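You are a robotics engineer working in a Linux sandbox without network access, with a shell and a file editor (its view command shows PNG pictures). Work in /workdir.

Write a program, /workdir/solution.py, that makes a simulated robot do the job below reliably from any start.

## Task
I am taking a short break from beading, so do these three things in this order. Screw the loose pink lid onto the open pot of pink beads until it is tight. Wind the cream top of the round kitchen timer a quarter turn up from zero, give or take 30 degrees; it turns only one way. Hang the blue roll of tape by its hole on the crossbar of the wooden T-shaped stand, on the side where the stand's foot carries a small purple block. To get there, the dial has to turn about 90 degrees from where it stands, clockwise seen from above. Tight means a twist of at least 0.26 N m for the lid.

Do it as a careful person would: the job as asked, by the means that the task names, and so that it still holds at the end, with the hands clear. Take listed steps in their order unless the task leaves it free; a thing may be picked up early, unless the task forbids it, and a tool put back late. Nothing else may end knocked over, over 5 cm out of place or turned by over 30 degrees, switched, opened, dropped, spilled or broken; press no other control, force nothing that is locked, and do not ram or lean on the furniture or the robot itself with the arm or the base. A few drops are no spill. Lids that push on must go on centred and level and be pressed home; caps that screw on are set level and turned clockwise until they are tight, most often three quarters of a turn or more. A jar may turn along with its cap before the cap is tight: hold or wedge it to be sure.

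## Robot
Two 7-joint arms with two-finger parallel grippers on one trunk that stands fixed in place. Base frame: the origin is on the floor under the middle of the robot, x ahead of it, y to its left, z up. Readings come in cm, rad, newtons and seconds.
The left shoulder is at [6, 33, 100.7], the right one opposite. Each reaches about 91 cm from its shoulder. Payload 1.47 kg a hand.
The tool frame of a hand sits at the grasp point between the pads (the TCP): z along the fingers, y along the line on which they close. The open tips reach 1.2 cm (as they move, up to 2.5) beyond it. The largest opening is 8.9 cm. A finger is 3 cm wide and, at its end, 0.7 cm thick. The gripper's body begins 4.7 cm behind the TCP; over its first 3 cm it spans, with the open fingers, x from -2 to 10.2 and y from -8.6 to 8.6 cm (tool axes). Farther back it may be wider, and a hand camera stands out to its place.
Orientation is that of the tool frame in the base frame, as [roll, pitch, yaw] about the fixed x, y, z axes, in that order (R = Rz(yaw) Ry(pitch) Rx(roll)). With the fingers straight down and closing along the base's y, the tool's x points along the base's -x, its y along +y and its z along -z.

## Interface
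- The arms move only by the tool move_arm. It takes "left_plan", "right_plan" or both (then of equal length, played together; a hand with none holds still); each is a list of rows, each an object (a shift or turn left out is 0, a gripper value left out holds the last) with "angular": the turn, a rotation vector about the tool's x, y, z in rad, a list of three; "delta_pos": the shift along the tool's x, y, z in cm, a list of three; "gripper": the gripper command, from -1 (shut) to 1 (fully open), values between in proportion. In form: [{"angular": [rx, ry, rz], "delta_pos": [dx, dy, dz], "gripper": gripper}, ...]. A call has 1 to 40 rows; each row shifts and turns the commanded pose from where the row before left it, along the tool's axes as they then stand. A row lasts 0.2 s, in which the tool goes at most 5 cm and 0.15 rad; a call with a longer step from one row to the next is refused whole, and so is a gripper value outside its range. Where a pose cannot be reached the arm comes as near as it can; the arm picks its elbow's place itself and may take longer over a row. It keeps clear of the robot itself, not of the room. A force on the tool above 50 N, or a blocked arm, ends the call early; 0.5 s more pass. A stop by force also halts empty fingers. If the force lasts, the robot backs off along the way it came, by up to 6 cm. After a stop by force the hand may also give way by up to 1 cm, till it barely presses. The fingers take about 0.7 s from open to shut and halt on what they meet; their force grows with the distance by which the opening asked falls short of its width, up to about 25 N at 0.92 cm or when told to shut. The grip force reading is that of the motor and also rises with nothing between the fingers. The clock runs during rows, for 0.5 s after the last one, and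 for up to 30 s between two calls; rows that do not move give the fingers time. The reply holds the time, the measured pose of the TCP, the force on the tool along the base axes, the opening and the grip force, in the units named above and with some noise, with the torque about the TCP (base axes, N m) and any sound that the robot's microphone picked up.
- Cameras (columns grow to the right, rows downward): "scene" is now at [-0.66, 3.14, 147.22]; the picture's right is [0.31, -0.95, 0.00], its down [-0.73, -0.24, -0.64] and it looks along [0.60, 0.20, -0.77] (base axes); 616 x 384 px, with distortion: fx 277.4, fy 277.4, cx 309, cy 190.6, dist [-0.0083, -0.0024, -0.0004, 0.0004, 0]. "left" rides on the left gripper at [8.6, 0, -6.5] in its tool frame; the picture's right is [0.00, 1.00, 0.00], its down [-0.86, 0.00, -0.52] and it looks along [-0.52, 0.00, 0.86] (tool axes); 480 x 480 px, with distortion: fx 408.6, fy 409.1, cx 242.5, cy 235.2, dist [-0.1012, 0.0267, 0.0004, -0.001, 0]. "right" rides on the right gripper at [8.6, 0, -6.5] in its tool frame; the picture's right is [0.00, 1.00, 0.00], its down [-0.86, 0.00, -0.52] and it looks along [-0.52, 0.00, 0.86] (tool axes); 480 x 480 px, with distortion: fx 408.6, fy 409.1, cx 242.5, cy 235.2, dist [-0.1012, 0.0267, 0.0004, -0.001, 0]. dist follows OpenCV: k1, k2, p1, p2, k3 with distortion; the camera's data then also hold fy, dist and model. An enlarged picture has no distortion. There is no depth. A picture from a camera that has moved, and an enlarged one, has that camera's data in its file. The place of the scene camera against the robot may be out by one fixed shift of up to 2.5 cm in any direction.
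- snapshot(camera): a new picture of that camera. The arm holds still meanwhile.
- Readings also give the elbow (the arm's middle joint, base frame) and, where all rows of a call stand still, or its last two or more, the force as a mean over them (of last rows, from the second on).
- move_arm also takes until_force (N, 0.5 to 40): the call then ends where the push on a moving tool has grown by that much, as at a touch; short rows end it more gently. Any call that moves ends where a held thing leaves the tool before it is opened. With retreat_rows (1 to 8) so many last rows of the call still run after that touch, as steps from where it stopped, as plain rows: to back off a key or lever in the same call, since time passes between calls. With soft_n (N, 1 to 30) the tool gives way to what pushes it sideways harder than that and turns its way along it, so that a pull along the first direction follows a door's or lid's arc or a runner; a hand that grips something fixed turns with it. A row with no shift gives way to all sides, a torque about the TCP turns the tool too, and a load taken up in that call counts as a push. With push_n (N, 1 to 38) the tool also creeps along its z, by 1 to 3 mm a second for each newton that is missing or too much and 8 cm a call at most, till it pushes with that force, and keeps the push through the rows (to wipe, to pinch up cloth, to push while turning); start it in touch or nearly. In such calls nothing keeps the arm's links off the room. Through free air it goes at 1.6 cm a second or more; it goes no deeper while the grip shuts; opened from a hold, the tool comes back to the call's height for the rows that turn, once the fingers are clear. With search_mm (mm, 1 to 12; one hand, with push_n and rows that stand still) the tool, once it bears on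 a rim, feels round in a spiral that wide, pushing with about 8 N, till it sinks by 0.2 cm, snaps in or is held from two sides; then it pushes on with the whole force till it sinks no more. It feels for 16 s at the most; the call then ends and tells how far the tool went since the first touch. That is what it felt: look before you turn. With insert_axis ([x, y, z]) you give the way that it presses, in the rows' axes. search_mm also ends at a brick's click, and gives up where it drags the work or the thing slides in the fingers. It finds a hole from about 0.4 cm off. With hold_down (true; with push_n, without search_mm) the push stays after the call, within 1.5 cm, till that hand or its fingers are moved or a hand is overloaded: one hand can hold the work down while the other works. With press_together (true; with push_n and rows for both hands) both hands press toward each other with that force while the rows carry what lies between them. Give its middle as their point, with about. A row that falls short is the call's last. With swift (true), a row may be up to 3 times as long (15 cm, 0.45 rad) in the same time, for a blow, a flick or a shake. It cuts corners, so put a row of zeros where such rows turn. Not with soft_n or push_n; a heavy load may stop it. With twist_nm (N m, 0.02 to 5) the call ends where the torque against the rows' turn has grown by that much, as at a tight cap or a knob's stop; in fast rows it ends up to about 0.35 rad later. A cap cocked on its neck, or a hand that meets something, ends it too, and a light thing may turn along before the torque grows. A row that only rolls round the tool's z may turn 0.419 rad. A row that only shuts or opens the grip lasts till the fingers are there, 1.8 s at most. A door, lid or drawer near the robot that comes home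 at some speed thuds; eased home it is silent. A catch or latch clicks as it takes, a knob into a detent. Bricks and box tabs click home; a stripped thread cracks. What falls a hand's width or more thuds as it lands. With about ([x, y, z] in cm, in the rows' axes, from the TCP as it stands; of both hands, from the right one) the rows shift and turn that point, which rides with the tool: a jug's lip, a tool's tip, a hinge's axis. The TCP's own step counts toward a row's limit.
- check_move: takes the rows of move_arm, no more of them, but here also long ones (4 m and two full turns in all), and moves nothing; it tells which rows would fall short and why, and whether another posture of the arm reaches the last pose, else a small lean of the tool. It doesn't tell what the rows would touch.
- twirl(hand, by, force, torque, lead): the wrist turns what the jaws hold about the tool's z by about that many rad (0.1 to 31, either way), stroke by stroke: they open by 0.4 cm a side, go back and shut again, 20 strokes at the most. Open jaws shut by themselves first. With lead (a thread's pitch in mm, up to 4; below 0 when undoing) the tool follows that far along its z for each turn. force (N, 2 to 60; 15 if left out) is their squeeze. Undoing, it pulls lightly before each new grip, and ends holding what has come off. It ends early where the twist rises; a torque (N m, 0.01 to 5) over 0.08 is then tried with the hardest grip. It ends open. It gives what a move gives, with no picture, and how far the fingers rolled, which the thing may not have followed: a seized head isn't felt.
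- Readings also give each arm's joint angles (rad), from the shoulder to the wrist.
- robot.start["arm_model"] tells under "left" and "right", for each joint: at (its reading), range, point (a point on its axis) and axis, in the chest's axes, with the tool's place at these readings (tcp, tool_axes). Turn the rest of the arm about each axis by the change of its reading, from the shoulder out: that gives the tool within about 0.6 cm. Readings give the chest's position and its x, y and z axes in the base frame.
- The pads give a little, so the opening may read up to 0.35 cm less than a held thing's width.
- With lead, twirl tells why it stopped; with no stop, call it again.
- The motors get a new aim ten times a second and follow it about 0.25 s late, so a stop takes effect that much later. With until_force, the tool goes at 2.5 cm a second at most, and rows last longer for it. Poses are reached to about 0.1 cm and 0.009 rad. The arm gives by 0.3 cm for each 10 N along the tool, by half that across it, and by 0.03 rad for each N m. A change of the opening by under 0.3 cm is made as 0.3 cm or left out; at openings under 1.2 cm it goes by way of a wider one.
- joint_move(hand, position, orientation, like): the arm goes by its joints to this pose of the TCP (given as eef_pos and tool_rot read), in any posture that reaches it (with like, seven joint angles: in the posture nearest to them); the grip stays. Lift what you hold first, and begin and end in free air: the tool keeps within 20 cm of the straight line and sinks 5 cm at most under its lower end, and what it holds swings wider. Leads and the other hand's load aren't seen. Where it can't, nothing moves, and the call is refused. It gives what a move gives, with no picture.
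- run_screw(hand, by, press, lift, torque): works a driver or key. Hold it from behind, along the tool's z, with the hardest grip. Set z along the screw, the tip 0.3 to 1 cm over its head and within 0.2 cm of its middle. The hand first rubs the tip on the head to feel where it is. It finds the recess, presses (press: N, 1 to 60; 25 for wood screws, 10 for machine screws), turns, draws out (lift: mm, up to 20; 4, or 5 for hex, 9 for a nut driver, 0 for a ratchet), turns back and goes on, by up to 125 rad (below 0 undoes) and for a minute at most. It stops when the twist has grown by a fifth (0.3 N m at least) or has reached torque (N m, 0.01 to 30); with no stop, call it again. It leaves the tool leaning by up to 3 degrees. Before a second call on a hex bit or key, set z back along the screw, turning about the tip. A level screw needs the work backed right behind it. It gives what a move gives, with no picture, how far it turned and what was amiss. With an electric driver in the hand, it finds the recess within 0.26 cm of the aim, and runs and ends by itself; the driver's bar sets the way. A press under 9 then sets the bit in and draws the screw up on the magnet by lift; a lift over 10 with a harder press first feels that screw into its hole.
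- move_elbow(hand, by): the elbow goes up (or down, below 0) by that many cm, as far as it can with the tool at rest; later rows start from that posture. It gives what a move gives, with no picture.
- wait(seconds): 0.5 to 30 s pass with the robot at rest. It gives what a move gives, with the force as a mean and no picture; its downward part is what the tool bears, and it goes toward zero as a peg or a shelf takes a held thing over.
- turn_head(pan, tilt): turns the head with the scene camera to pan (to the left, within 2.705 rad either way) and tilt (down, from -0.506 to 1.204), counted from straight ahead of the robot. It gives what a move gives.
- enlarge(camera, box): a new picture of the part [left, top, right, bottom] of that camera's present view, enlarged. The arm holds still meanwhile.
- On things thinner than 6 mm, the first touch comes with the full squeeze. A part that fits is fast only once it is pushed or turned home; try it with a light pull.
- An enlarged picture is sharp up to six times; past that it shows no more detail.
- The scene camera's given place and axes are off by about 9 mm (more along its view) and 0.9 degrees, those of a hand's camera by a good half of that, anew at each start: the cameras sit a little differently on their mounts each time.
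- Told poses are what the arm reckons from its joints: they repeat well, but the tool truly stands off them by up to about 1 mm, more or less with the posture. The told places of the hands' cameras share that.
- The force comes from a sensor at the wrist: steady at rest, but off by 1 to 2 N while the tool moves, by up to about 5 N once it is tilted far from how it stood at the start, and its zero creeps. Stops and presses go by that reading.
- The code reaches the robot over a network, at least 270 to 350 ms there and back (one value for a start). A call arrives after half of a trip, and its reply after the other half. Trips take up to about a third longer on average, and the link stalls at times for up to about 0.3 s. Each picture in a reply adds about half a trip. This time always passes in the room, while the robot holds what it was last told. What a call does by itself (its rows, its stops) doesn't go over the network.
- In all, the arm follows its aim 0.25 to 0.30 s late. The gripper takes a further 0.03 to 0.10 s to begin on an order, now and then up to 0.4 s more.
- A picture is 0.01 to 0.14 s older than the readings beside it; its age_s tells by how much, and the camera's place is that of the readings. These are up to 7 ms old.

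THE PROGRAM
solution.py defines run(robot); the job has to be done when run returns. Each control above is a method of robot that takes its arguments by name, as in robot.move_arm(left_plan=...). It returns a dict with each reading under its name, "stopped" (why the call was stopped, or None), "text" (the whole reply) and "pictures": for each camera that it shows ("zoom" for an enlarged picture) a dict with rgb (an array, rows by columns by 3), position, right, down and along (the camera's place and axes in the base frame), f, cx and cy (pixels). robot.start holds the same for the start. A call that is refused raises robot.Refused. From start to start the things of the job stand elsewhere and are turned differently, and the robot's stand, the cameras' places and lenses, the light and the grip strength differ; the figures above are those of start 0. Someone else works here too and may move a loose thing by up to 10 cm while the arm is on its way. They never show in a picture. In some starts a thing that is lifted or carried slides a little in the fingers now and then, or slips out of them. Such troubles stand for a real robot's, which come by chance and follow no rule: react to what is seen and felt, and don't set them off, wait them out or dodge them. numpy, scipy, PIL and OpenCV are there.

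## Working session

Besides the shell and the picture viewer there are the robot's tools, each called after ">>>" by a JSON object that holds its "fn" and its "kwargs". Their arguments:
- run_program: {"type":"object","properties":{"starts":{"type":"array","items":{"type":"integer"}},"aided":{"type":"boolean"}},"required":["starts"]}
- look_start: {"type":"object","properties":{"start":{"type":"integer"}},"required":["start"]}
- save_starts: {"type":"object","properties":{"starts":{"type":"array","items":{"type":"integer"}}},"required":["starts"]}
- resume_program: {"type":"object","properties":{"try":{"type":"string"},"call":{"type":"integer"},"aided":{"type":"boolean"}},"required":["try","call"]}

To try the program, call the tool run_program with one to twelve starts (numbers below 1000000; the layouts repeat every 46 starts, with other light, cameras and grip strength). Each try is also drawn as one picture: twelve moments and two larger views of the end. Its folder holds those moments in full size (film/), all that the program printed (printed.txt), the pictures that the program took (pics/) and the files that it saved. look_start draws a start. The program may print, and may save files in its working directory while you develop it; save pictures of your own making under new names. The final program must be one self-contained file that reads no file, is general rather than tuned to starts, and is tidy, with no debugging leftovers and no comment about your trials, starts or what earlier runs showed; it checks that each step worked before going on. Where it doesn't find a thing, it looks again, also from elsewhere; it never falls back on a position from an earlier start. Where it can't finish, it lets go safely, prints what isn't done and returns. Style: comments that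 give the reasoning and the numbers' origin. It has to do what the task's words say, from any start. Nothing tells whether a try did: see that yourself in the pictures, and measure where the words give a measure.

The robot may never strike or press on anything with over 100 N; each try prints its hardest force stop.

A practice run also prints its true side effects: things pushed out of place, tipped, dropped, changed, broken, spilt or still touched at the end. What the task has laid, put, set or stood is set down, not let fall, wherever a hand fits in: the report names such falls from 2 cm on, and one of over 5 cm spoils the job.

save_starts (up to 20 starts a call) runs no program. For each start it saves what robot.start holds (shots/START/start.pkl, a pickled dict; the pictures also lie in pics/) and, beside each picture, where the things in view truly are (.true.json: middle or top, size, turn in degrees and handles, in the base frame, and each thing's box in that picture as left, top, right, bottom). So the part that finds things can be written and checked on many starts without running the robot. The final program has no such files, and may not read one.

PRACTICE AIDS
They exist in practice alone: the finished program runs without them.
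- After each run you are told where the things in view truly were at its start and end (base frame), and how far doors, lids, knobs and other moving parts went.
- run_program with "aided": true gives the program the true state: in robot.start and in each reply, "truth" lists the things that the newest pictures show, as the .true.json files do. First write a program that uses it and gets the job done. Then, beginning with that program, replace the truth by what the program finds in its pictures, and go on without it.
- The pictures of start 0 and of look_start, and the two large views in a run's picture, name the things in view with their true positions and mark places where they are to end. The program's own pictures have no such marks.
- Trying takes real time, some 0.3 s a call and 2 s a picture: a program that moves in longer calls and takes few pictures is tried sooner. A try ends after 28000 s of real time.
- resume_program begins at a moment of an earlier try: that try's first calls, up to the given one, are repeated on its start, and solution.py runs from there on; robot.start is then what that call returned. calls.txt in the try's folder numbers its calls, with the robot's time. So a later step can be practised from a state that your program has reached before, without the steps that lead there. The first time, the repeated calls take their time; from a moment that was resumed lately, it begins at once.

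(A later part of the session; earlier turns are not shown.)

View /tmp/ends.png

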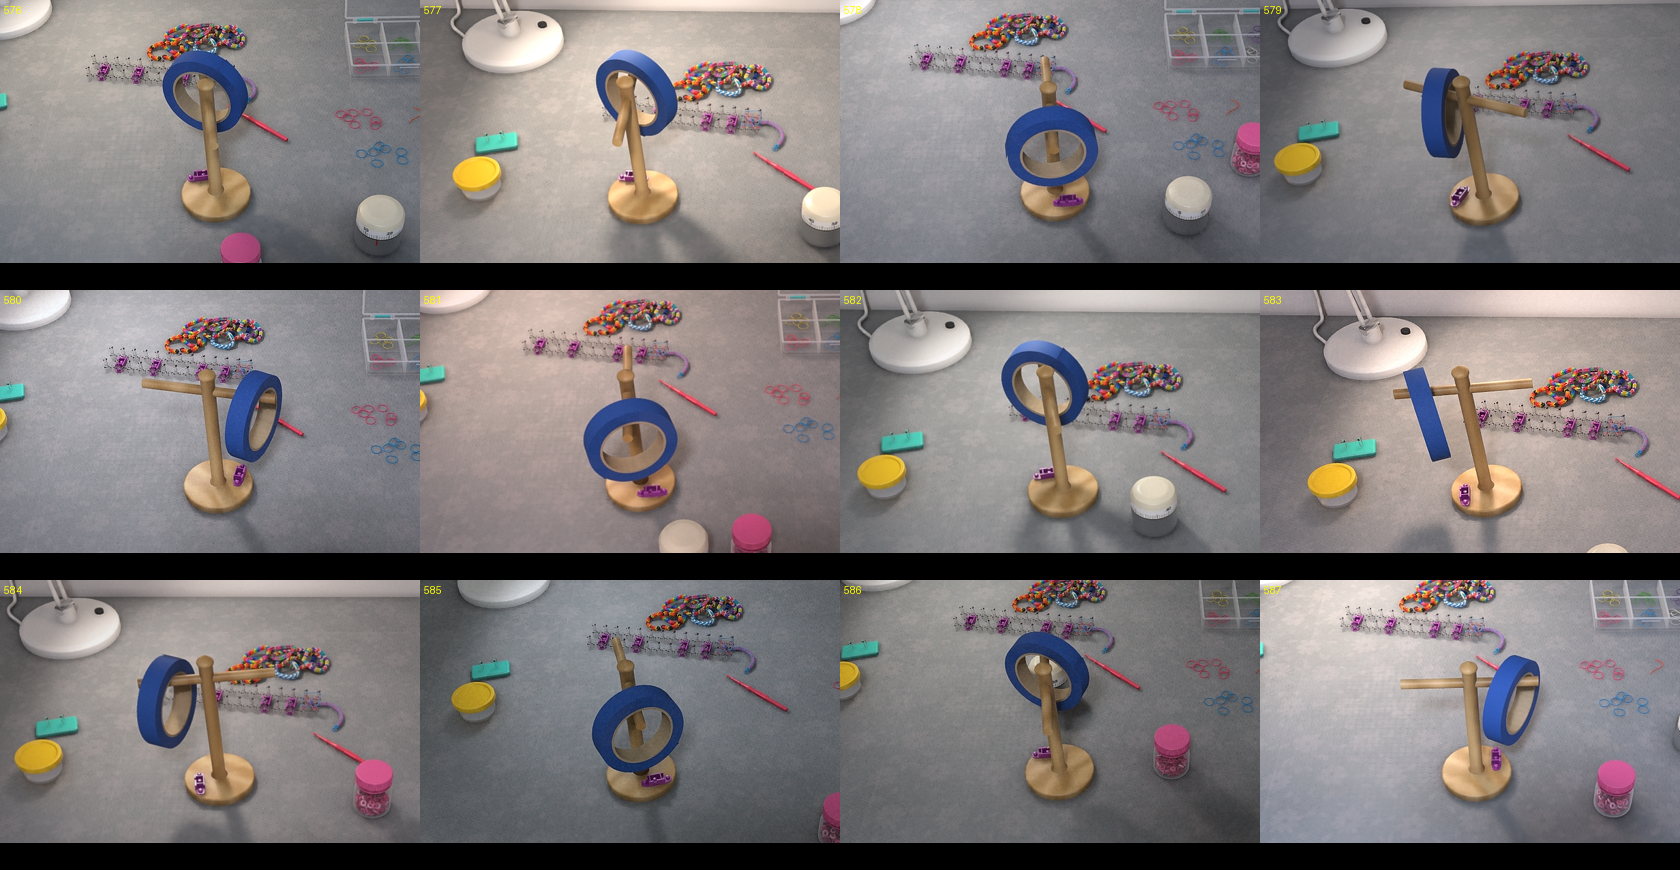

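>>> {"fn": "run_program", "kwargs": {"starts": [588,589,590,591,592,593,594,595,596,597,568,556]}}

```text
start 588: the program ran to its end; ended at 463 s after 262 calls; force stops 0; side effects: none; picture: runs/065_start588/film.png
truly, at the start (base frame, cm): pink bead pot middle [54.2, -5.9, 78.0], turned 168.0 degrees; dial middle [87.2, 11.4, 79.8], turned to 0.0 degrees (shut 0.0, open 355.0); masking tape middle [71.5, 31.3, 76.2], turned -40.0 degrees; stand's bar top [71.6, 11.8, 92.8], turned 108.0 degrees; lid middle [63.0, -25.0, 75.6], turned -90.0 degrees; bracelet stand middle [73.2, 7.1, 85.1], turned 108.0 degrees
truly, at the end (base frame, cm): pink bead pot middle [54.4, -6.4, 78.0], turned 175.0 degrees; dial middle [87.5, 11.2, 79.8], turned to 96.7 degrees (shut 0.0, open 355.0); masking tape middle [71.5, 12.5, 89.0], turned 32.0 degrees; stand's bar top [71.6, 11.8, 92.8], turned 108.0 degrees
truly, parts that move: dial turns from 0 (shut) to 355 (open) degrees: 0 at the start, 0 to 105.6 on the way, 96.7 at the end; tool drawer slides from 0 (shut) to 280 (open) mm: 0 at the start, 0 to 0 on the way, 0 at the end; band drawer slides from 0 (shut) to 280 (open) mm: 0 at the start, 0 to 0 on the way, 0 at the end
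The lid is tight: it bore 0.43 N m.
All is done.

start 589: the program ran to its end; ended at 322 s after 190 calls; force stops 0; side effects: none; picture: runs/065_start589/film.png
truly, at the start (base frame, cm): pink bead pot middle [52.2, -11.2, 78.0], turned -180.0 degrees; dial middle [66.0, -34.3, 79.8], turned to 0.0 degrees (shut 0.0, open 355.0); masking tape middle [54.3, 22.4, 76.2], turned 22.0 degrees; bracelet stand middle [76.9, 18.8, 85.1], turned 100.0 degrees; loom base middle [74.8, 21.3, 76.8], turned 100.0 degrees; lid middle [58.0, -30.0, 75.6], turned -90.0 degrees
truly, at the end (base frame, cm): pink bead pot middle [52.5, -11.1, 78.0], turned 175.0 degrees; dial middle [66.3, -34.2, 79.8], turned to 89.1 degrees (shut 0.0, open 355.0); masking tape middle [75.8, 24.6, 89.0], turned -151.0 degrees; stand's bar top [76.0, 23.8, 92.8], turned 101.0 degrees
truly, parts that move: dial turns from 0 (shut) to 355 (open) degrees: 0 at the start, 0 to 96.5 on the way, 89.1 at the end; tool drawer slides from 0 (shut) to 280 (open) mm: 0 at the start, 0 to 0 on the way, 0 at the end; band drawer slides from 0 (shut) to 280 (open) mm: 0 at the start, 0 to 0 on the way, 0 at the end
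The lid is tight: it bore 0.41 N m.
All is done.

start 590: the program ran to its end; ended at 369 s after 214 calls; force stops 0; side effects: none; picture: runs/065_start590/film.png
truly, at the start (base frame, cm): pink bead pot middle [76.7, -34.0, 78.0], turned 71.0 degrees; dial middle [60.2, -21.2, 79.8], turned to 0.0 degrees (shut 0.0, open 355.0); masking tape middle [59.8, 25.5, 76.2], turned -16.0 degrees; stand's bar top [69.0, -1.0, 92.8], turned 62.0 degrees; bracelet stand middle [66.6, -5.4, 85.1], turned 62.0 degrees; loom base middle [66.5, -2.1, 76.8], turned 62.0 degrees; kitchen timer middle [60.2, -21.2, 76.7], turned -3.0 degrees; lid middle [63.0, -30.0, 75.6], turned -90.0 degrees
truly, at the end (base frame, cm): pink bead pot middle [77.0, -33.7, 78.0], turned 76.0 degrees; dial middle [60.2, -21.1, 79.8], turned to 97.5 degrees (shut 0.0, open 355.0); masking tape middle [69.2, -0.4, 89.0], turned -14.0 degrees; stand's bar top [69.0, -1.0, 92.8], turned 62.0 degrees
truly, parts that move: dial turns from 0 (shut) to 355 (open) degrees: 0 at the start, 0 to 104.5 on the way, 97.5 at the end; tool drawer slides from 0 (shut) to 280 (open) mm: 0 at the start, 0 to 0 on the way, 0 at the end; band drawer slides from 0 (shut) to 280 (open) mm: 0 at the start, 0 to 0 on the way, 0 at the end; band box lid turns from 0 (shut) to 115 (open) degrees: 115 at the start, 115 to 115 on the way, 115 at the end
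The lid is tight: it bore 0.40 N m.
All is done.

start 591: the program ran to its end; ended at 437 s after 238 calls; force stops 0; side effects: none; picture: runs/065_start591/film.png
truly, at the start (base frame, cm): pink bead pot middle [65.0, -38.6, 78.0], turned -60.0 degrees; dial middle [81.8, 15.2, 79.8], turned to 0.0 degrees (shut 0.0, open 355.0); masking tape middle [59.6, 36.4, 76.2], turned 118.0 degrees; stand's bar top [65.8, 14.3, 92.8], turned 96.0 degrees; bracelet stand middle [66.3, 9.3, 85.1], turned 96.0 degrees; loom base middle [64.3, 11.9, 76.8], turned 96.0 degrees
truly, at the end (base frame, cm): pink bead pot middle [65.2, -38.5, 78.0], turned -53.0 degrees; dial middle [81.8, 15.2, 79.8], turned to 87.4 degrees (shut 0.0, open 355.0); masking tape middle [65.7, 14.9, 89.0], turned 38.0 degrees; stand's bar top [65.8, 14.3, 92.8], turned 96.0 degrees
truly, parts that move: dial turns from 0 (shut) to 355 (open) degrees: 0 at the start, 0 to 96 on the way, 87.4 at the end; tool drawer slides from 0 (shut) to 280 (open) mm: 0 at the start, 0 to 0 on the way, 0 at the end; kitchen scale tare button slides from 0 (shut) to 2 (open) mm: -0 at the start, -0 to -0 on the way, -0 at the end; band drawer slides from 0 (shut) to 280 (open) mm: 0 at the start, 0 to 0 on the way, 0 at the end
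The lid is tight: it bore 0.49 N m.
All is done.

start 592: the program ran to its end; ended at 366 s after 212 calls; force stops 0; side effects: none; picture: runs/065_start592/film.png
truly, at the start (base frame, cm): pink bead pot middle [71.1, -27.3, 78.0], turned 34.0 degrees; dial middle [61.3, -6.6, 79.8], turned to 0.0 degrees (shut 0.0, open 355.0); masking tape middle [57.9, 35.0, 76.2], turned 52.0 degrees; stand's bar top [78.2, 17.0, 92.8], turned 141.0 degrees; lid middle [63.0, -30.0, 75.6], turned -90.0 degrees; kitchen timer middle [61.3, -6.6, 76.7], turned 37.0 degrees
truly, at the end (base frame, cm): pink bead pot middle [71.3, -27.6, 78.0], turned 35.0 degrees; dial middle [61.4, -6.7, 79.8], turned to 92.6 degrees (shut 0.0, open 355.0); masking tape middle [77.9, 17.3, 89.0], turned 38.0 degrees; stand's bar top [78.2, 17.0, 92.8], turned 141.0 degrees
truly, parts that move: dial turns from 0 (shut) to 355 (open) degrees: 0 at the start, 0 to 102 on the way, 92.6 at the end; tool drawer slides from 0 (shut) to 280 (open) mm: 0 at the start, 0 to 0 on the way, 0 at the end; kitchen scale tare button slides from 0 (shut) to 2 (open) mm: -0 at the start, -0 to -0 on the way, -0 at the end; band drawer slides from 0 (shut) to 280 (open) mm: 0 at the start, 0 to 0 on the way, 0 at the end; band box lid turns from 0 (shut) to 115 (open) degrees: 115 at the start, 115 to 115 on the way, 115 at the end
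The lid is tight: it bore 0.41 N m.
All is done.

start 593: the program ran to its end; ended at 476 s after 265 calls; force stops 0; side effects: none; picture: runs/065_start593/film.png
truly, at the start (base frame, cm): pink bead pot middle [63.9, 7.3, 78.0], turned 114.0 degrees; dial middle [77.5, -5.3, 79.8], turned to 0.0 degrees (shut 0.0, open 355.0); masking tape middle [62.5, 43.1, 76.2], turned 67.0 degrees; stand's bar top [77.0, 31.3, 92.8], turned 91.0 degrees; lid middle [63.0, -20.0, 75.6], turned -90.0 degrees; kitchen timer middle [77.5, -5.3, 76.7], turned -97.0 degrees; loose blue loom band middle [79.4, -12.1, 75.1]; loose blue loom band middle [81.5, -10.0, 75.1]; loose blue loom band middle [79.9, -16.0, 75.1]; loose blue loom band middle [81.8, -11.9, 75.2]; loose blue loom band middle [82.5, -13.8, 75.1]; loose blue loom band middle [81.7, -16.1, 75.1]; loose blue loom band middle [83.1, -12.9, 75.1]; bracelet stand middle [77.1, 26.3, 85.1], turned 91.0 degrees; loom base middle [75.4, 29.1, 76.8], turned 91.0 degrees; tool drawer middle [69.2, -18.0, 65.1], slid to 0.0 (shut 0.0, open 28.0)
truly, at the end (base frame, cm): pink bead pot middle [64.6, 6.9, 78.0], turned 113.0 degrees; dial middle [77.7, -5.3, 79.8], turned to 85.5 degrees (shut 0.0, open 355.0); masking tape middle [76.9, 31.9, 89.0], turned 14.0 degrees; stand's bar top [77.0, 31.3, 92.8], turned 91.0 degrees
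truly, parts that move: dial turns from 0 (shut) to 355 (open) degrees: 0 at the start, 0 to 102.5 on the way, 85.5 at the end; tool drawer slides from 0 (shut) to 280 (open) mm: 0 at the start, 0 to 0 on the way, 0 at the end; band drawer slides from 0 (shut) to 280 (open) mm: 0 at the start, 0 to 0 on the way, 0 at the end; kitchen scale tare button slides from 0 (shut) to 2 (open) mm: -0 at the start, -0 to -0 on the way, -0 at the end; band box lid turns from 0 (shut) to 115 (open) degrees: 115 at the start, 115 to 115 on the way, 115 at the end
The lid is tight: it bore 0.39 N m.
While trying to hang up the tape: it slipped from the fingers.
While trying to hang up the tape: the left hand met something on its way.
All is done.

start 594: the program ran to its end; ended at 521 s after 324 calls; force stops 0; side effects: none; picture: runs/065_start594/film.png
truly, at the start (base frame, cm): pink bead pot middle [75.3, -25.8, 78.0], turned 108.0 degrees; dial middle [86.3, 18.8, 79.8], turned to 0.0 degrees (shut 0.0, open 355.0); masking tape middle [59.8, 42.5, 76.2], turned 8.0 degrees; stand's bar top [70.4, 17.8, 92.8], turned 55.0 degrees; bracelet stand middle [67.5, 13.7, 85.1], turned 55.0 degrees; loom base middle [67.8, 17.0, 76.8], turned 55.0 degrees
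truly, at the end (base frame, cm): pink bead pot middle [75.4, -26.1, 78.0], turned 109.0 degrees; dial middle [86.6, 18.9, 79.8], turned to 90.7 degrees (shut 0.0, open 355.0); masking tape middle [70.7, 18.2, 88.9], turned -19.0 degrees; stand's bar top [70.4, 17.8, 92.8], turned 55.0 degrees
truly, parts that move: dial turns from 0 (shut) to 355 (open) degrees: 0 at the start, 0 to 97.9 on the way, 90.7 at the end; tool drawer slides from 0 (shut) to 280 (open) mm: 0 at the start, 0 to 0 on the way, 0 at the end; band drawer slides from 0 (shut) to 280 (open) mm: 0 at the start, 0 to 0 on the way, 0 at the end; kitchen scale tare button slides from 0 (shut) to 2 (open) mm: -0 at the start, -0 to -0 on the way, -0 at the end
The lid is tight: it bore 0.45 N m.
All is done.

start 595: the program ran to its end; ended at 375 s after 218 calls; force stops 0; side effects: none; picture: runs/065_start595/film.png
truly, at the start (base frame, cm): pink bead pot middle [62.1, -18.0, 78.0], turned 138.0 degrees; dial middle [73.4, -32.9, 79.8], turned to 0.0 degrees (shut 0.0, open 355.0); masking tape middle [55.0, 20.9, 76.2], turned 176.0 degrees; stand's bar top [55.4, 1.7, 92.8], turned -157.0 degrees; bracelet stand middle [60.0, 3.6, 85.1], turned -157.0 degrees; loom base middle [58.0, 1.0, 76.8], turned -157.0 degrees; lid middle [53.0, -30.0, 75.6], turned -90.0 degrees
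truly, at the end (base frame, cm): pink bead pot middle [62.0, -18.2, 78.0], turned 142.0 degrees; dial middle [73.4, -33.0, 79.8], turned to 87.2 degrees (shut 0.0, open 355.0); masking tape middle [55.1, 1.5, 89.0], turned 129.0 degrees; stand's bar top [55.4, 1.6, 92.8], turned -157.0 degrees
truly, parts that move: dial turns from 0 (shut) to 355 (open) degrees: 0 at the start, 0 to 98 on the way, 87.2 at the end; tool drawer slides from 0 (shut) to 280 (open) mm: 0 at the start, 0 to 0 on the way, 0 at the end; band drawer slides from 0 (shut) to 280 (open) mm: 0 at the start, 0 to 0 on the way, 0 at the end
The lid is tight: it bore 0.47 N m.
All is done.

start 596: the program ran to its end; ended at 415 s after 229 calls; force stops 0; side effects: none; picture: runs/065_start596/film.png
truly, at the start (base frame, cm): pink bead pot middle [81.7, -22.0, 78.0], turned 86.0 degrees; dial middle [60.8, -6.8, 79.8], turned to 0.0 degrees (shut 0.0, open 355.0); masking tape middle [69.1, 45.6, 76.2], turned 179.0 degrees; stand's bar top [77.9, 13.6, 92.8], turned -1.0 degrees; bracelet stand middle [72.9, 13.7, 85.1], turned -1.0 degrees; kitchen timer middle [60.8, -6.8, 76.7], turned -127.0 degrees; loom base middle [75.8, 15.3, 76.8], turned -1.0 degrees; lid middle [63.0, -20.0, 75.6], turned -90.0 degrees
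truly, at the end (base frame, cm): pink bead pot middle [81.7, -21.9, 78.0], turned 96.0 degrees; dial middle [60.7, -6.6, 79.8], turned to 87.8 degrees (shut 0.0, open 355.0); masking tape middle [78.4, 13.7, 89.1], turned 62.0 degrees; stand's bar top [77.9, 13.7, 92.8], turned -1.0 degrees
truly, parts that move: dial turns from 0 (shut) to 355 (open) degrees: 0 at the start, 0 to 101.8 on the way, 87.8 at the end; tool drawer slides from 0 (shut) to 280 (open) mm: 0 at the start, 0 to 0 on the way, 0 at the end; kitchen scale tare button slides from 0 (shut) to 2 (open) mm: -0 at the start, -0 to -0 on the way, -0 at the end; band drawer slides from 0 (shut) to 280 (open) mm: 0 at the start, 0 to 0 on the way, 0 at the end; band box lid turns from 0 (shut) to 115 (open) degrees: 115 at the start, 115 to 115 on the way, 115 at the end
The lid is tight: it bore 0.47 N m.
All is done.

start 597: the program ran to its end; ended at 346 s after 191 calls; force stops 0; side effects: none; picture: runs/065_start597/film.png
truly, at the start (base frame, cm): pink bead pot middle [55.0, -2.6, 78.0], turned -60.0 degrees; dial middle [66.2, -17.2, 79.8], turned to 0.0 degrees (shut 0.0, open 355.0); masking tape middle [64.7, 26.3, 76.2], turned -76.0 degrees; stand's bar top [69.1, -2.2, 92.8], turned -90.0 degrees; lid middle [58.0, -30.0, 75.6], turned -90.0 degrees; kitchen timer middle [66.2, -17.2, 76.7], turned -129.0 degrees; loose blue loom band middle [74.4, -22.2, 75.1]; loose blue loom band middle [74.9, -26.0, 75.1]; tool drawer middle [64.2, -28.0, 65.1], slid to 0.0 (shut 0.0, open 28.0); bracelet stand middle [69.1, 2.8, 85.1], turned -90.0 degrees
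truly, at the end (base frame, cm): pink bead pot middle [54.7, -3.2, 78.0], turned -42.0 degrees; dial middle [66.1, -17.1, 79.8], turned to 90.8 degrees (shut 0.0, open 355.0); masking tape middle [69.2, -1.8, 88.9], turned -178.0 degrees; stand's bar top [69.1, -2.2, 92.8], turned -90.0 degrees
truly, parts that move: dial turns from 0 (shut) to 355 (open) degrees: 0 at the start, 0 to 98.4 on the way, 90.8 at the end; tool drawer slides from 0 (shut) to 280 (open) mm: 0 at the start, 0 to 0 on the way, 0 at the end; kitchen scale tare button slides from 0 (shut) to 2 (open) mm: -0 at the start, -0 to -0 on the way, -0 at the end; band drawer slides from 0 (shut) to 280 (open) mm: 0 at the start, 0 to 0 on the way, 0 at the end
The lid is tight: it bore 0.48 N m.
All is done.

start 568: the program ran to its end; ended at 443 s after 258 calls; force stops 0; side effects: none; picture: runs/065_start568/film.png
truly, at the start (base frame, cm): pink bead pot middle [54.4, -13.3, 78.0], turned -159.0 degrees; dial middle [59.7, 1.9, 79.8], turned to 0.0 degrees (shut 0.0, open 355.0); masking tape middle [67.3, 29.9, 76.2], turned 109.0 degrees; stand's bar top [82.5, 20.0, 92.8], turned -84.0 degrees; lid middle [63.0, -25.0, 75.6], turned -90.0 degrees; kitchen timer middle [59.7, 1.9, 76.7], turned -44.0 degrees
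truly, at the end (base frame, cm): pink bead pot middle [55.1, -13.5, 78.0], turned -152.0 degrees; dial middle [59.9, 2.0, 79.8], turned to 81.5 degrees (shut 0.0, open 355.0); masking tape middle [82.5, 19.6, 89.0], turned 146.0 degrees; stand's bar top [82.5, 20.0, 92.8], turned -85.0 degrees
truly, parts that move: dial turns from 0 (shut) to 355 (open) degrees: 0 at the start, 0 to 99.4 on the way, 81.5 at the end; tool drawer slides from 0 (shut) to 280 (open) mm: 0 at the start, 0 to 0 on the way, 0 at the end; band drawer slides from 0 (shut) to 280 (open) mm: 0 at the start, 0 to 0 on the way, 0 at the end; kitchen scale tare button slides from 0 (shut) to 2 (open) mm: -0 at the start, -0 to -0 on the way, -0 at the end
The lid is tight: it bore 0.39 N m.
While trying to hang up the tape: the left hand met something on its way.
While trying to hang up the tape: it slipped from the fingers.
All is done.

start 556: the program ran to its end; ended at 379 s after 220 calls; force stops 0; side effects: none; picture: runs/065_start556/film.png
truly, at the start (base frame, cm): pink bead pot middle [65.4, -32.9, 78.0], turned 115.0 degrees; dial middle [67.4, -6.2, 79.8], turned to 0.0 degrees (shut 0.0, open 355.0); masking tape middle [60.8, 35.7, 76.2], turned 17.0 degrees; stand's bar top [73.7, 14.0, 92.8], turned -149.0 degrees
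truly, at the end (base frame, cm): pink bead pot middle [65.6, -32.7, 78.0], turned 125.0 degrees; dial middle [67.3, -6.0, 79.8], turned to 90.5 degrees (shut 0.0, open 355.0); masking tape middle [73.2, 13.8, 89.0], turned -70.0 degrees; stand's bar top [73.7, 14.0, 92.8], turned -149.0 degrees
truly, parts that move: dial turns from 0 (shut) to 355 (open) degrees: 0 at the start, 0 to 101.9 on the way, 90.5 at the end; tool drawer slides from 0 (shut) to 280 (open) mm: 0 at the start, 0 to 0 on the way, 0 at the end; kitchen scale tare button slides from 0 (shut) to 2 (open) mm: -0 at the start, -0 to -0 on the way, -0 at the end; band drawer slides from 0 (shut) to 280 (open) mm: 0 at the start, 0 to 0 on the way, 0 at the end; band box lid turns from 0 (shut) to 115 (open) degrees: 115 at the start, 115 to 115 on the way, 115 at the end
The lid is tight: it bore 0.39 N m.
All is done.
```

```bash
cd /workdir; cat > /tmp/zs.py <<'EOF'
import sys,glob,json
from PIL import Image, ImageDraw
rows=[]
for d in sys.argv[1:]:
    fs=sorted(glob.glob(f'/workdir/runs/{d}/pics/*_scene.png')+glob.glob(f'/workdir/runs/{d}/pics/*_left.png'))
    rows.append(fs[-22:])
W=Image.new('RGB',(11*170,len(rows)*2*170))
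for r,fs in enumerate(rows):
    for i,f in enumerate(fs):
        im=Image.open(f).convert('RGB')
        if 'scene' in f: im=im.crop((140,50,340,250))
        im=im.resize((168,168)); ImageDraw.Draw(im).text((2,2),f.split('/')[-1][:-4],fill=(255,255,0))
        W.paste(im,((i%11)*170,(2*r+i//11)*170))
W.save('/tmp/zs.png')
EOF
python3 /tmp/zs.py 065_start593 065_start568
```

```text
(no output)
```

View /tmp/zs.png

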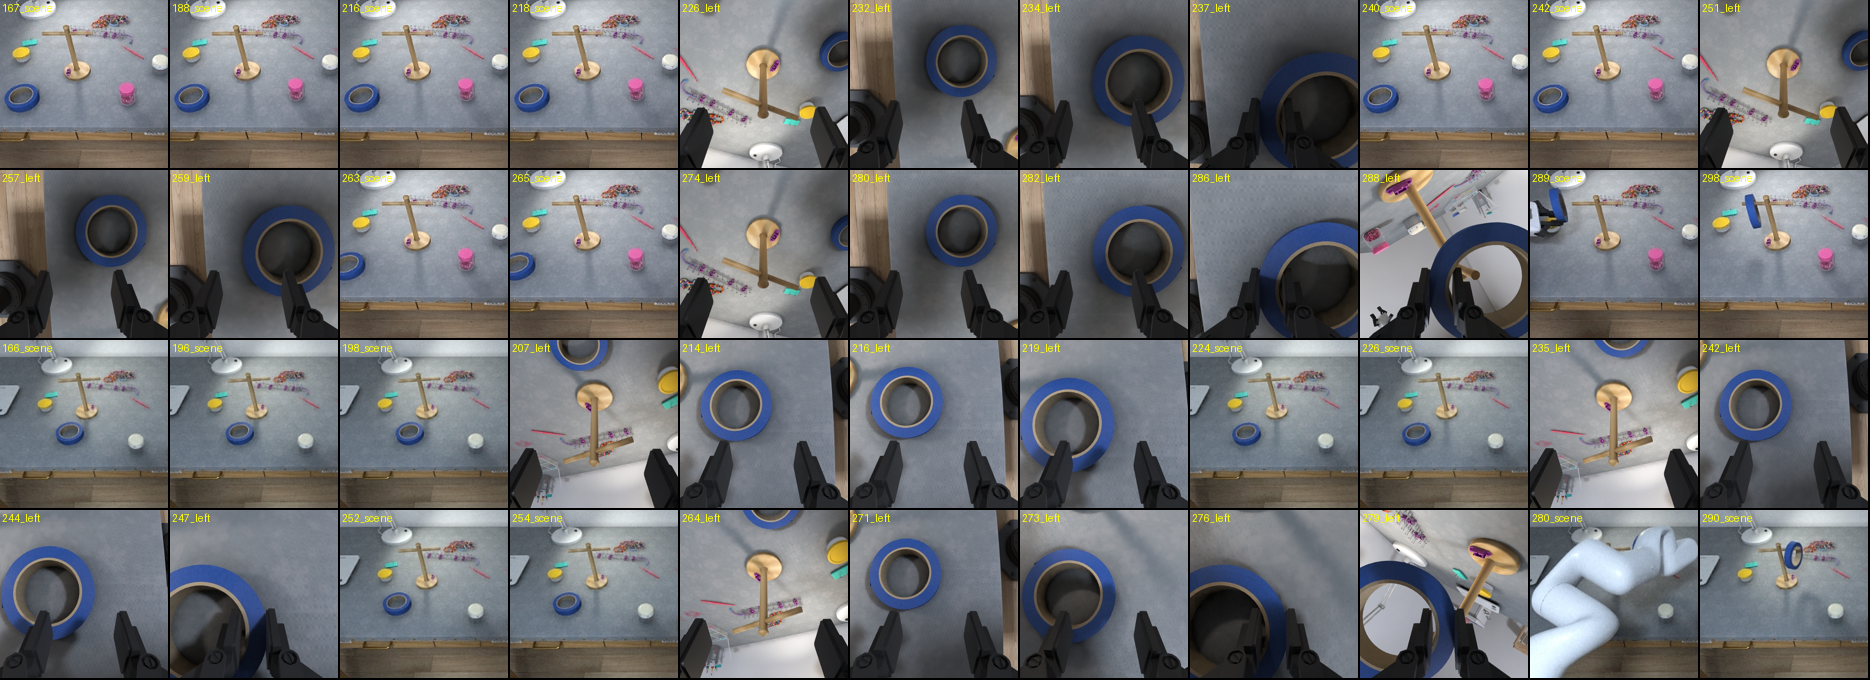

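>>> {"fn": "run_program", "kwargs": {"starts": [552,553,554,555,557,558,559,560,561,562,563]}}

```text
start 552: the program ran to its end; ended at 312 s after 191 calls; force stops 0; side effects: none; picture: runs/066_start552/film.png
truly, at the start (base frame, cm): pink bead pot middle [56.8, -11.0, 78.0], turned -99.0 degrees; dial middle [78.0, -23.6, 79.8], turned to 0.0 degrees (shut 0.0, open 355.0); masking tape middle [55.3, 37.9, 76.2], turned 43.0 degrees; stand's bar top [70.7, 18.2, 92.8], turned -126.0 degrees; bracelet stand middle [73.6, 22.2, 85.1], turned -126.0 degrees; lid middle [58.0, -20.0, 75.6], turned -90.0 degrees
truly, at the end (base frame, cm): pink bead pot middle [57.0, -11.5, 78.0], turned -104.0 degrees; dial middle [78.0, -23.7, 79.8], turned to 95.1 degrees (shut 0.0, open 355.0); masking tape middle [70.3, 17.9, 89.0], turned -9.0 degrees; stand's bar top [70.6, 18.2, 92.8], turned -126.0 degrees
truly, parts that move: dial turns from 0 (shut) to 355 (open) degrees: 0 at the start, 0 to 102.5 on the way, 95.1 at the end; tool drawer slides from 0 (shut) to 280 (open) mm: 0 at the start, 0 to 0 on the way, 0 at the end; band drawer slides from 0 (shut) to 280 (open) mm: 0 at the start, 0 to 0 on the way, 0 at the end; kitchen scale tare button slides from 0 (shut) to 2 (open) mm: -0 at the start, -0 to -0 on the way, -0 at the end
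The lid is tight: it bore 0.42 N m.
All is done.

start 553: the program ran to its end; ended at 381 s after 225 calls; force stops 0; side effects: none; picture: runs/066_start553/film.png
truly, at the start (base frame, cm): pink bead pot middle [67.0, -12.1, 78.0], turned 79.0 degrees; dial middle [57.1, 0.8, 79.8], turned to 0.0 degrees (shut 0.0, open 355.0); masking tape middle [54.9, 47.1, 76.2], turned -153.0 degrees; kitchen timer middle [57.1, 0.8, 76.7], turned 107.0 degrees
truly, at the end (base frame, cm): pink bead pot middle [66.7, -12.5, 78.0], turned 80.0 degrees; dial middle [57.3, 0.7, 79.8], turned to 93.0 degrees (shut 0.0, open 355.0); masking tape middle [74.6, 26.2, 89.0], turned -172.0 degrees; stand's bar top [74.6, 25.9, 92.8], turned 81.0 degrees
truly, parts that move: dial turns from 0 (shut) to 355 (open) degrees: 0 at the start, 0 to 102.3 on the way, 93 at the end; tool drawer slides from 0 (shut) to 280 (open) mm: 0 at the start, 0 to 0 on the way, 0 at the end; kitchen scale tare button slides from 0 (shut) to 2 (open) mm: -0 at the start, -0 to -0 on the way, -0 at the end; band drawer slides from 0 (shut) to 280 (open) mm: 0 at the start, 0 to 0 on the way, 0 at the end; band box lid turns from 0 (shut) to 115 (open) degrees: 115 at the start, 115 to 115 on the way, 115 at the end
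The lid is tight: it bore 0.41 N m.
All is done.

start 554: the program ran to its end; ended at 390 s after 219 calls; force stops 0; side effects: none; picture: runs/066_start554/film.png
truly, at the start (base frame, cm): pink bead pot middle [37.5, -14.1, 78.0], turned -94.0 degrees; dial middle [68.7, -19.5, 79.8], turned to 0.0 degrees (shut 0.0, open 355.0); masking tape middle [37.9, 28.6, 76.2], turned -170.0 degrees; stand's bar top [52.4, 10.3, 92.8], turned 135.0 degrees; bracelet stand middle [56.0, 6.8, 85.1], turned 135.0 degrees; loom base middle [52.8, 7.6, 76.8], turned 135.0 degrees; lid middle [55.0, 29.5, 77.8], turned -90.0 degrees; C-clip middle [54.7, 22.9, 75.1], turned -27.0 degrees; C-clip middle [56.3, 20.5, 75.1], turned -46.0 degrees; clip tub middle [55.0, 29.5, 76.5], turned -90.0 degrees; C-clip middle [58.2, 23.3, 75.1], turned 91.0 degrees; C-clip middle [59.8, 21.2, 75.1], turned -78.0 degrees; loose blue loom band middle [51.5, -30.0, 75.1]; loose blue loom band middle [49.4, -32.1, 75.1]; loom hook middle [58.8, -14.2, 75.3], turned 48.0 degrees; loose blue loom band middle [51.8, -31.9, 75.2]
truly, at the end (base frame, cm): pink bead pot middle [37.8, -13.7, 78.0], turned -90.0 degrees; dial middle [68.9, -19.4, 79.8], turned to 89.6 degrees (shut 0.0, open 355.0); masking tape middle [52.1, 10.6, 89.0], turned -156.0 degrees; stand's bar top [52.4, 10.3, 92.8], turned 135.0 degrees
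truly, parts that move: dial turns from 0 (shut) to 355 (open) degrees: 0 at the start, 0 to 98.6 on the way, 89.6 at the end; kitchen scale tare button slides from 0 (shut) to 2 (open) mm: -0 at the start, -0 to -0 on the way, -0 at the end; tool drawer slides from 0 (shut) to 280 (open) mm: 0 at the start, 0 to 0 on the way, 0 at the end; band drawer slides from 0 (shut) to 280 (open) mm: 0 at the start, 0 to 0 on the way, 0 at the end; band box lid turns from 0 (shut) to 115 (open) degrees: 115 at the start, 115 to 115 on the way, 115 at the end
The lid is tight: it bore 0.45 N m.
All is done.

start 555: the program ran to its end; ended at 420 s after 237 calls; force stops 0; side effects: none; picture: runs/066_start555/film.png
truly, at the start (base frame, cm): pink bead pot middle [43.9, -10.0, 78.0], turned 113.0 degrees; dial middle [70.1, -11.7, 79.8], turned to 0.0 degrees (shut 0.0, open 355.0); masking tape middle [33.9, 32.2, 76.2], turned -3.0 degrees; stand's bar top [37.2, 1.7, 92.8], turned -128.0 degrees; lid middle [33.0, -30.0, 75.6], turned -90.0 degrees; loose blue loom band middle [49.9, -26.0, 75.1]; loose blue loom band middle [51.7, -26.1, 75.1]; loose blue loom band middle [49.4, -22.1, 75.1]; loose blue loom band middle [52.5, -23.8, 75.1]; loose blue loom band middle [51.8, -21.9, 75.2]; loose blue loom band middle [53.1, -22.9, 75.1]; loose blue loom band middle [51.5, -20.0, 75.1]; loose pink loom band middle [57.9, -22.9, 75.1]; loose pink loom band middle [59.0, -23.0, 75.2]; bracelet stand middle [40.3, 5.7, 85.1], turned -128.0 degrees; snapped band middle [60.2, -29.7, 75.1]
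truly, at the end (base frame, cm): pink bead pot middle [43.6, -10.3, 78.0], turned 114.0 degrees; dial middle [69.9, -11.8, 79.8], turned to 88.7 degrees (shut 0.0, open 355.0); masking tape middle [37.0, 1.6, 89.0], turned -13.0 degrees; stand's bar top [37.2, 1.7, 92.8], turned -128.0 degrees; kitchen scale tare button middle [51.4, 59.5, 76.9], slid to -0.0 (shut 0.0, open 0.2)
truly, parts that move: dial turns from 0 (shut) to 355 (open) degrees: 0 at the start, 0 to 102 on the way, 88.7 at the end; kitchen scale tare button slides from 0 (shut) to 2 (open) mm: -0 at the start, -0 to -0 on the way, -0 at the end; tool drawer slides from 0 (shut) to 280 (open) mm: 0 at the start, 0 to 0 on the way, 0 at the end; band drawer slides from 0 (shut) to 280 (open) mm: 0 at the start, 0 to 0 on the way, 0 at the end; band box lid turns from 0 (shut) to 115 (open) degrees: 115 at the start, 115 to 115 on the way, 115 at the end
The lid is tight: it bore 0.44 N m.
While trying to hang up the tape: the tape is not seen where it should be.
All is done.

start 557: the program ran to its end; ended at 384 s after 210 calls; force stops 0; side effects: none; picture: runs/066_start557/film.png
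truly, at the start (base frame, cm): pink bead pot middle [57.1, -2.0, 78.0], turned 99.0 degrees; dial middle [65.1, -32.4, 79.8], turned to 0.0 degrees (shut 0.0, open 355.0); masking tape middle [61.3, 33.2, 76.2], turned -2.0 degrees; stand's bar top [70.3, 18.5, 92.8], turned 58.0 degrees; bracelet stand middle [67.6, 14.3, 85.1], turned 58.0 degrees; lid middle [58.0, -30.0, 75.6], turned -90.0 degrees; loom base middle [67.7, 17.6, 76.8], turned 58.0 degrees; kitchen timer middle [65.1, -32.4, 76.7], turned 94.0 degrees; loose blue loom band middle [74.4, -22.2, 75.1]; loose blue loom band middle [74.9, -26.0, 75.1]; loose blue loom band middle [76.5, -20.0, 75.1]; loose blue loom band middle [76.8, -21.9, 75.2]; loose blue loom band middle [76.7, -26.1, 75.1]; loose blue loom band middle [77.5, -23.8, 75.1]; tool drawer middle [64.2, -28.0, 65.1], slid to 0.0 (shut 0.0, open 28.0)
truly, at the end (base frame, cm): pink bead pot middle [57.1, -1.9, 78.0], turned 106.0 degrees; dial middle [65.1, -32.5, 79.8], turned to 87.0 degrees (shut 0.0, open 355.0); masking tape middle [70.7, 19.4, 89.0], turned -17.0 degrees; stand's bar top [70.3, 18.6, 92.8], turned 59.0 degrees
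truly, parts that move: dial turns from 0 (shut) to 355 (open) degrees: 0 at the start, 0 to 99.3 on the way, 87 at the end; tool drawer slides from 0 (shut) to 280 (open) mm: 0 at the start, 0 to 0 on the way, 0 at the end; kitchen scale tare button slides from 0 (shut) to 2 (open) mm: -0 at the start, -0 to -0 on the way, -0 at the end; band drawer slides from 0 (shut) to 280 (open) mm: 0 at the start, 0 to 0 on the way, 0 at the end
The lid is tight: it bore 0.50 N m.
While trying to hang up the tape: the fingers shut at 0.0 cm, not on the tape.
All is done.

start 558: the program ran to its end; ended at 387 s after 224 calls; force stops 0; side effects: none; picture: runs/066_start558/film.png
truly, at the start (base frame, cm): pink bead pot middle [77.8, -30.8, 78.0], turned 106.0 degrees; dial middle [58.3, -10.7, 79.8], turned to 0.0 degrees (shut 0.0, open 355.0); masking tape middle [53.1, 29.0, 76.2], turned 91.0 degrees; kitchen timer middle [58.3, -10.7, 76.7], turned -169.0 degrees
truly, at the end (base frame, cm): pink bead pot middle [77.8, -30.7, 78.0], turned 114.0 degrees; dial middle [58.3, -10.7, 79.8], turned to 94.1 degrees (shut 0.0, open 355.0); masking tape middle [73.8, 15.6, 89.0], turned 97.0 degrees; stand's bar top [74.2, 15.6, 92.8], turned 173.0 degrees
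truly, parts that move: dial turns from 0 (shut) to 355 (open) degrees: 0 at the start, 0 to 101.4 on the way, 94.1 at the end; tool drawer slides from 0 (shut) to 280 (open) mm: 0 at the start, 0 to 0 on the way, 0 at the end; band drawer slides from 0 (shut) to 280 (open) mm: 0 at the start, 0 to 0 on the way, 0 at the end; band box lid turns from 0 (shut) to 115 (open) degrees: 115 at the start, 115 to 115 on the way, 115 at the end
The lid is tight: it bore 0.40 N m.
All is done.

start 559: the program ran to its end; ended at 324 s after 189 calls; force stops 0; side effects: none; picture: runs/066_start559/film.png
truly, at the start (base frame, cm): pink bead pot middle [54.7, -14.2, 78.0], turned -120.0 degrees; dial middle [72.0, -9.7, 79.8], turned to 0.0 degrees (shut 0.0, open 355.0); masking tape middle [59.1, 27.7, 76.2], turned -68.0 degrees; stand's bar top [65.5, 5.2, 92.8], turned -36.0 degrees; lid middle [53.0, -25.0, 75.6], turned -90.0 degrees; bracelet stand middle [61.4, 8.1, 85.1], turned -36.0 degrees; loose blue loom band middle [69.4, -17.2, 75.1]; loose blue loom band middle [69.9, -21.0, 75.1]; loom base middle [64.7, 7.8, 76.8], turned -36.0 degrees; loose blue loom band middle [71.7, -21.1, 75.1]; loose blue loom band middle [71.8, -16.9, 75.2]; loose blue loom band middle [71.5, -15.0, 75.1]; loose blue loom band middle [72.5, -18.8, 75.1]
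truly, at the end (base frame, cm): pink bead pot middle [54.5, -14.6, 78.0], turned -119.0 degrees; dial middle [71.9, -9.8, 79.8], turned to 93.8 degrees (shut 0.0, open 355.0); masking tape middle [66.4, 4.8, 89.0], turned -149.0 degrees; stand's bar top [65.6, 5.3, 92.8], turned -34.0 degrees
truly, parts that move: dial turns from 0 (shut) to 355 (open) degrees: 0 at the start, 0 to 101 on the way, 93.8 at the end; tool drawer slides from 0 (shut) to 280 (open) mm: 0 at the start, 0 to 0 on the way, 0 at the end; kitchen scale tare button slides from 0 (shut) to 2 (open) mm: -0 at the start, -0 to -0 on the way, -0 at the end; band drawer slides from 0 (shut) to 280 (open) mm: 0 at the start, 0 to 0 on the way, 0 at the end
The lid is tight: it bore 0.44 N m.
All is done.

start 560: the program ran to its end; ended at 343 s after 191 calls; force stops 0; side effects: none; picture: runs/066_start560/film.png
truly, at the start (base frame, cm): pink bead pot middle [54.7, -32.9, 78.0], turned -160.0 degrees; dial middle [67.8, -26.3, 79.8], turned to 0.0 degrees (shut 0.0, open 355.0); masking tape middle [59.6, 44.5, 76.2], turned -146.0 degrees; stand's bar top [58.6, 11.5, 92.8], turned -168.0 degrees; lid middle [58.0, -25.0, 75.6], turned -90.0 degrees; kitchen timer middle [67.8, -26.3, 76.7], turned 112.0 degrees; bracelet stand middle [63.5, 12.5, 85.1], turned -168.0 degrees; loom base middle [61.1, 10.3, 76.8], turned -168.0 degrees; loose blue loom band middle [74.4, -17.2, 75.1]; loose blue loom band middle [74.9, -21.0, 75.1]
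truly, at the end (base frame, cm): pink bead pot middle [54.3, -33.2, 78.0], turned -159.0 degrees; dial middle [67.6, -26.3, 79.8], turned to 88.8 degrees (shut 0.0, open 355.0); masking tape middle [58.7, 11.5, 88.9], turned 104.0 degrees; stand's bar top [58.6, 11.5, 92.8], turned -168.0 degrees
truly, parts that move: dial turns from 0 (shut) to 355 (open) degrees: 0 at the start, 0 to 101.3 on the way, 88.8 at the end; tool drawer slides from 0 (shut) to 280 (open) mm: 0 at the start, 0 to 0 on the way, 0 at the end; kitchen scale tare button slides from 0 (shut) to 2 (open) mm: -0 at the start, -0 to -0 on the way, -0 at the end; band drawer slides from 0 (shut) to 280 (open) mm: 0 at the start, 0 to 0 on the way, 0 at the end
The lid is tight: it bore 0.45 N m.
All is done.

start 561: the program ran to its end; ended at 319 s after 191 calls; force stops 0; side effects: none; picture: runs/066_start561/film.png
truly, at the start (base frame, cm): pink bead pot middle [62.3, -23.2, 78.0], turned 136.0 degrees; dial middle [57.4, -5.7, 79.8], turned to 0.0 degrees (shut 0.0, open 355.0); masking tape middle [50.4, 37.1, 76.2], turned 60.0 degrees; stand's bar top [55.1, 14.0, 92.8], turned 120.0 degrees; bracelet stand middle [57.6, 9.7, 85.1], turned 120.0 degrees; loom base middle [54.8, 11.3, 76.8], turned 120.0 degrees; lid middle [53.0, -25.0, 75.6], turned -90.0 degrees; kitchen timer middle [57.4, -5.7, 76.7], turned -30.0 degrees; loose blue loom band middle [69.4, -17.2, 75.1]; loose blue loom band middle [69.9, -21.0, 75.1]; loose blue loom band middle [71.7, -21.1, 75.1]; loose blue loom band middle [71.8, -16.9, 75.2]; loose blue loom band middle [71.5, -15.0, 75.1]; loose blue loom band middle [72.5, -18.8, 75.1]; tool drawer middle [59.2, -23.0,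 65.1], slid to 0.0 (shut 0.0, open 28.0); loose blue loom band middle [73.1, -17.9, 75.1]
truly, at the end (base frame, cm): pink bead pot middle [62.2, -23.4, 78.0], turned 142.0 degrees; dial middle [57.4, -5.8, 79.8], turned to 95.8 degrees (shut 0.0, open 355.0); masking tape middle [55.0, 14.5, 88.9], turned 17.0 degrees; stand's bar top [55.2, 14.1, 92.8], turned 119.0 degrees
truly, parts that move: dial turns from 0 (shut) to 355 (open) degrees: 0 at the start, 0 to 102.5 on the way, 95.8 at the end; tool drawer slides from 0 (shut) to 280 (open) mm: 0 at the start, 0 to 0 on the way, 0 at the end; kitchen scale tare button slides from 0 (shut) to 2 (open) mm: -0 at the start, -0 to -0 on the way, -0 at the end; band drawer slides from 0 (shut) to 280 (open) mm: 0 at the start, 0 to 0 on the way, 0 at the end; band box lid turns from 0 (shut) to 115 (open) degrees: 115 at the start, 115 to 115 on the way, 115 at the end
The lid is tight: it bore 0.42 N m.
All is done.

start 562: the program ran to its end; ended at 331 s after 188 calls; force stops 0; side effects: none; picture: runs/066_start562/film.png
truly, at the start (base frame, cm): pink bead pot middle [48.1, -4.1, 78.0], turned -180.0 degrees; dial middle [59.3, -10.9, 79.8], turned to 0.0 degrees (shut 0.0, open 355.0); masking tape middle [64.9, 24.3, 76.2], turned 55.0 degrees; stand's bar top [73.7, 4.9, 92.8], turned -9.0 degrees; kitchen timer middle [59.3, -10.9, 76.7], turned 75.0 degrees; bracelet stand middle [68.8, 5.7, 85.1], turned -9.0 degrees; lid middle [58.0, -30.0, 75.6], turned -90.0 degrees
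truly, at the end (base frame, cm): pink bead pot middle [48.5, -4.6, 78.0], turned -169.0 degrees; dial middle [59.2, -10.8, 79.8], turned to 91.6 degrees (shut 0.0, open 355.0); masking tape middle [74.3, 4.9, 89.0], turned -137.0 degrees; stand's bar top [73.8, 5.1, 92.8], turned -8.0 degrees
truly, parts that move: dial turns from 0 (shut) to 355 (open) degrees: 0 at the start, 0 to 100.5 on the way, 91.6 at the end; tool drawer slides from 0 (shut) to 280 (open) mm: 0 at the start, 0 to 0 on the way, 0 at the end; kitchen scale tare button slides from 0 (shut) to 2 (open) mm: -0 at the start, -0 to -0 on the way, -0 at the end; band drawer slides from 0 (shut) to 280 (open) mm: 0 at the start, 0 to 0 on the way, 0 at the end
The lid is tight: it bore 0.50 N m.
All is done.

start 563: the program ran to its end; ended at 394 s after 225 calls; force stops 0; side effects: none; picture: runs/066_start563/film.png
truly, at the start (base frame, cm): pink bead pot middle [63.5, -38.8, 78.0], turned -52.0 degrees; dial middle [59.4, -15.8, 79.8], turned to 0.0 degrees (shut 0.0, open 355.0); masking tape middle [60.7, 32.2, 76.2], turned -5.0 degrees; kitchen timer middle [59.4, -15.8, 76.7], turned 34.0 degrees; lid middle [58.0, -30.0, 75.6], turned -90.0 degrees; bracelet stand middle [78.7, 13.8, 85.1], turned 100.0 degrees; loom base middle [76.6, 16.3, 76.8], turned 100.0 degrees
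truly, at the end (base frame, cm): pink bead pot middle [63.8, -39.0, 78.0], turned -44.0 degrees; dial middle [59.5, -15.7, 79.8], turned to 91.4 degrees (shut 0.0, open 355.0); masking tape middle [77.6, 19.4, 89.0], turned 25.0 degrees; stand's bar top [77.7, 18.7, 92.8], turned 101.0 degrees
truly, parts that move: dial turns from 0 (shut) to 355 (open) degrees: 0 at the start, 0 to 101 on the way, 91.4 at the end; tool drawer slides from 0 (shut) to 280 (open) mm: 0 at the start, 0 to 0 on the way, 0 at the end; kitchen scale tare button slides from 0 (shut) to 2 (open) mm: -0 at the start, -0 to -0 on the way, -0 at the end; band drawer slides from 0 (shut) to 280 (open) mm: 0 at the start, 0 to 0 on the way, 0 at the end
The lid is tight: it bore 0.39 N m.
All is done.
```

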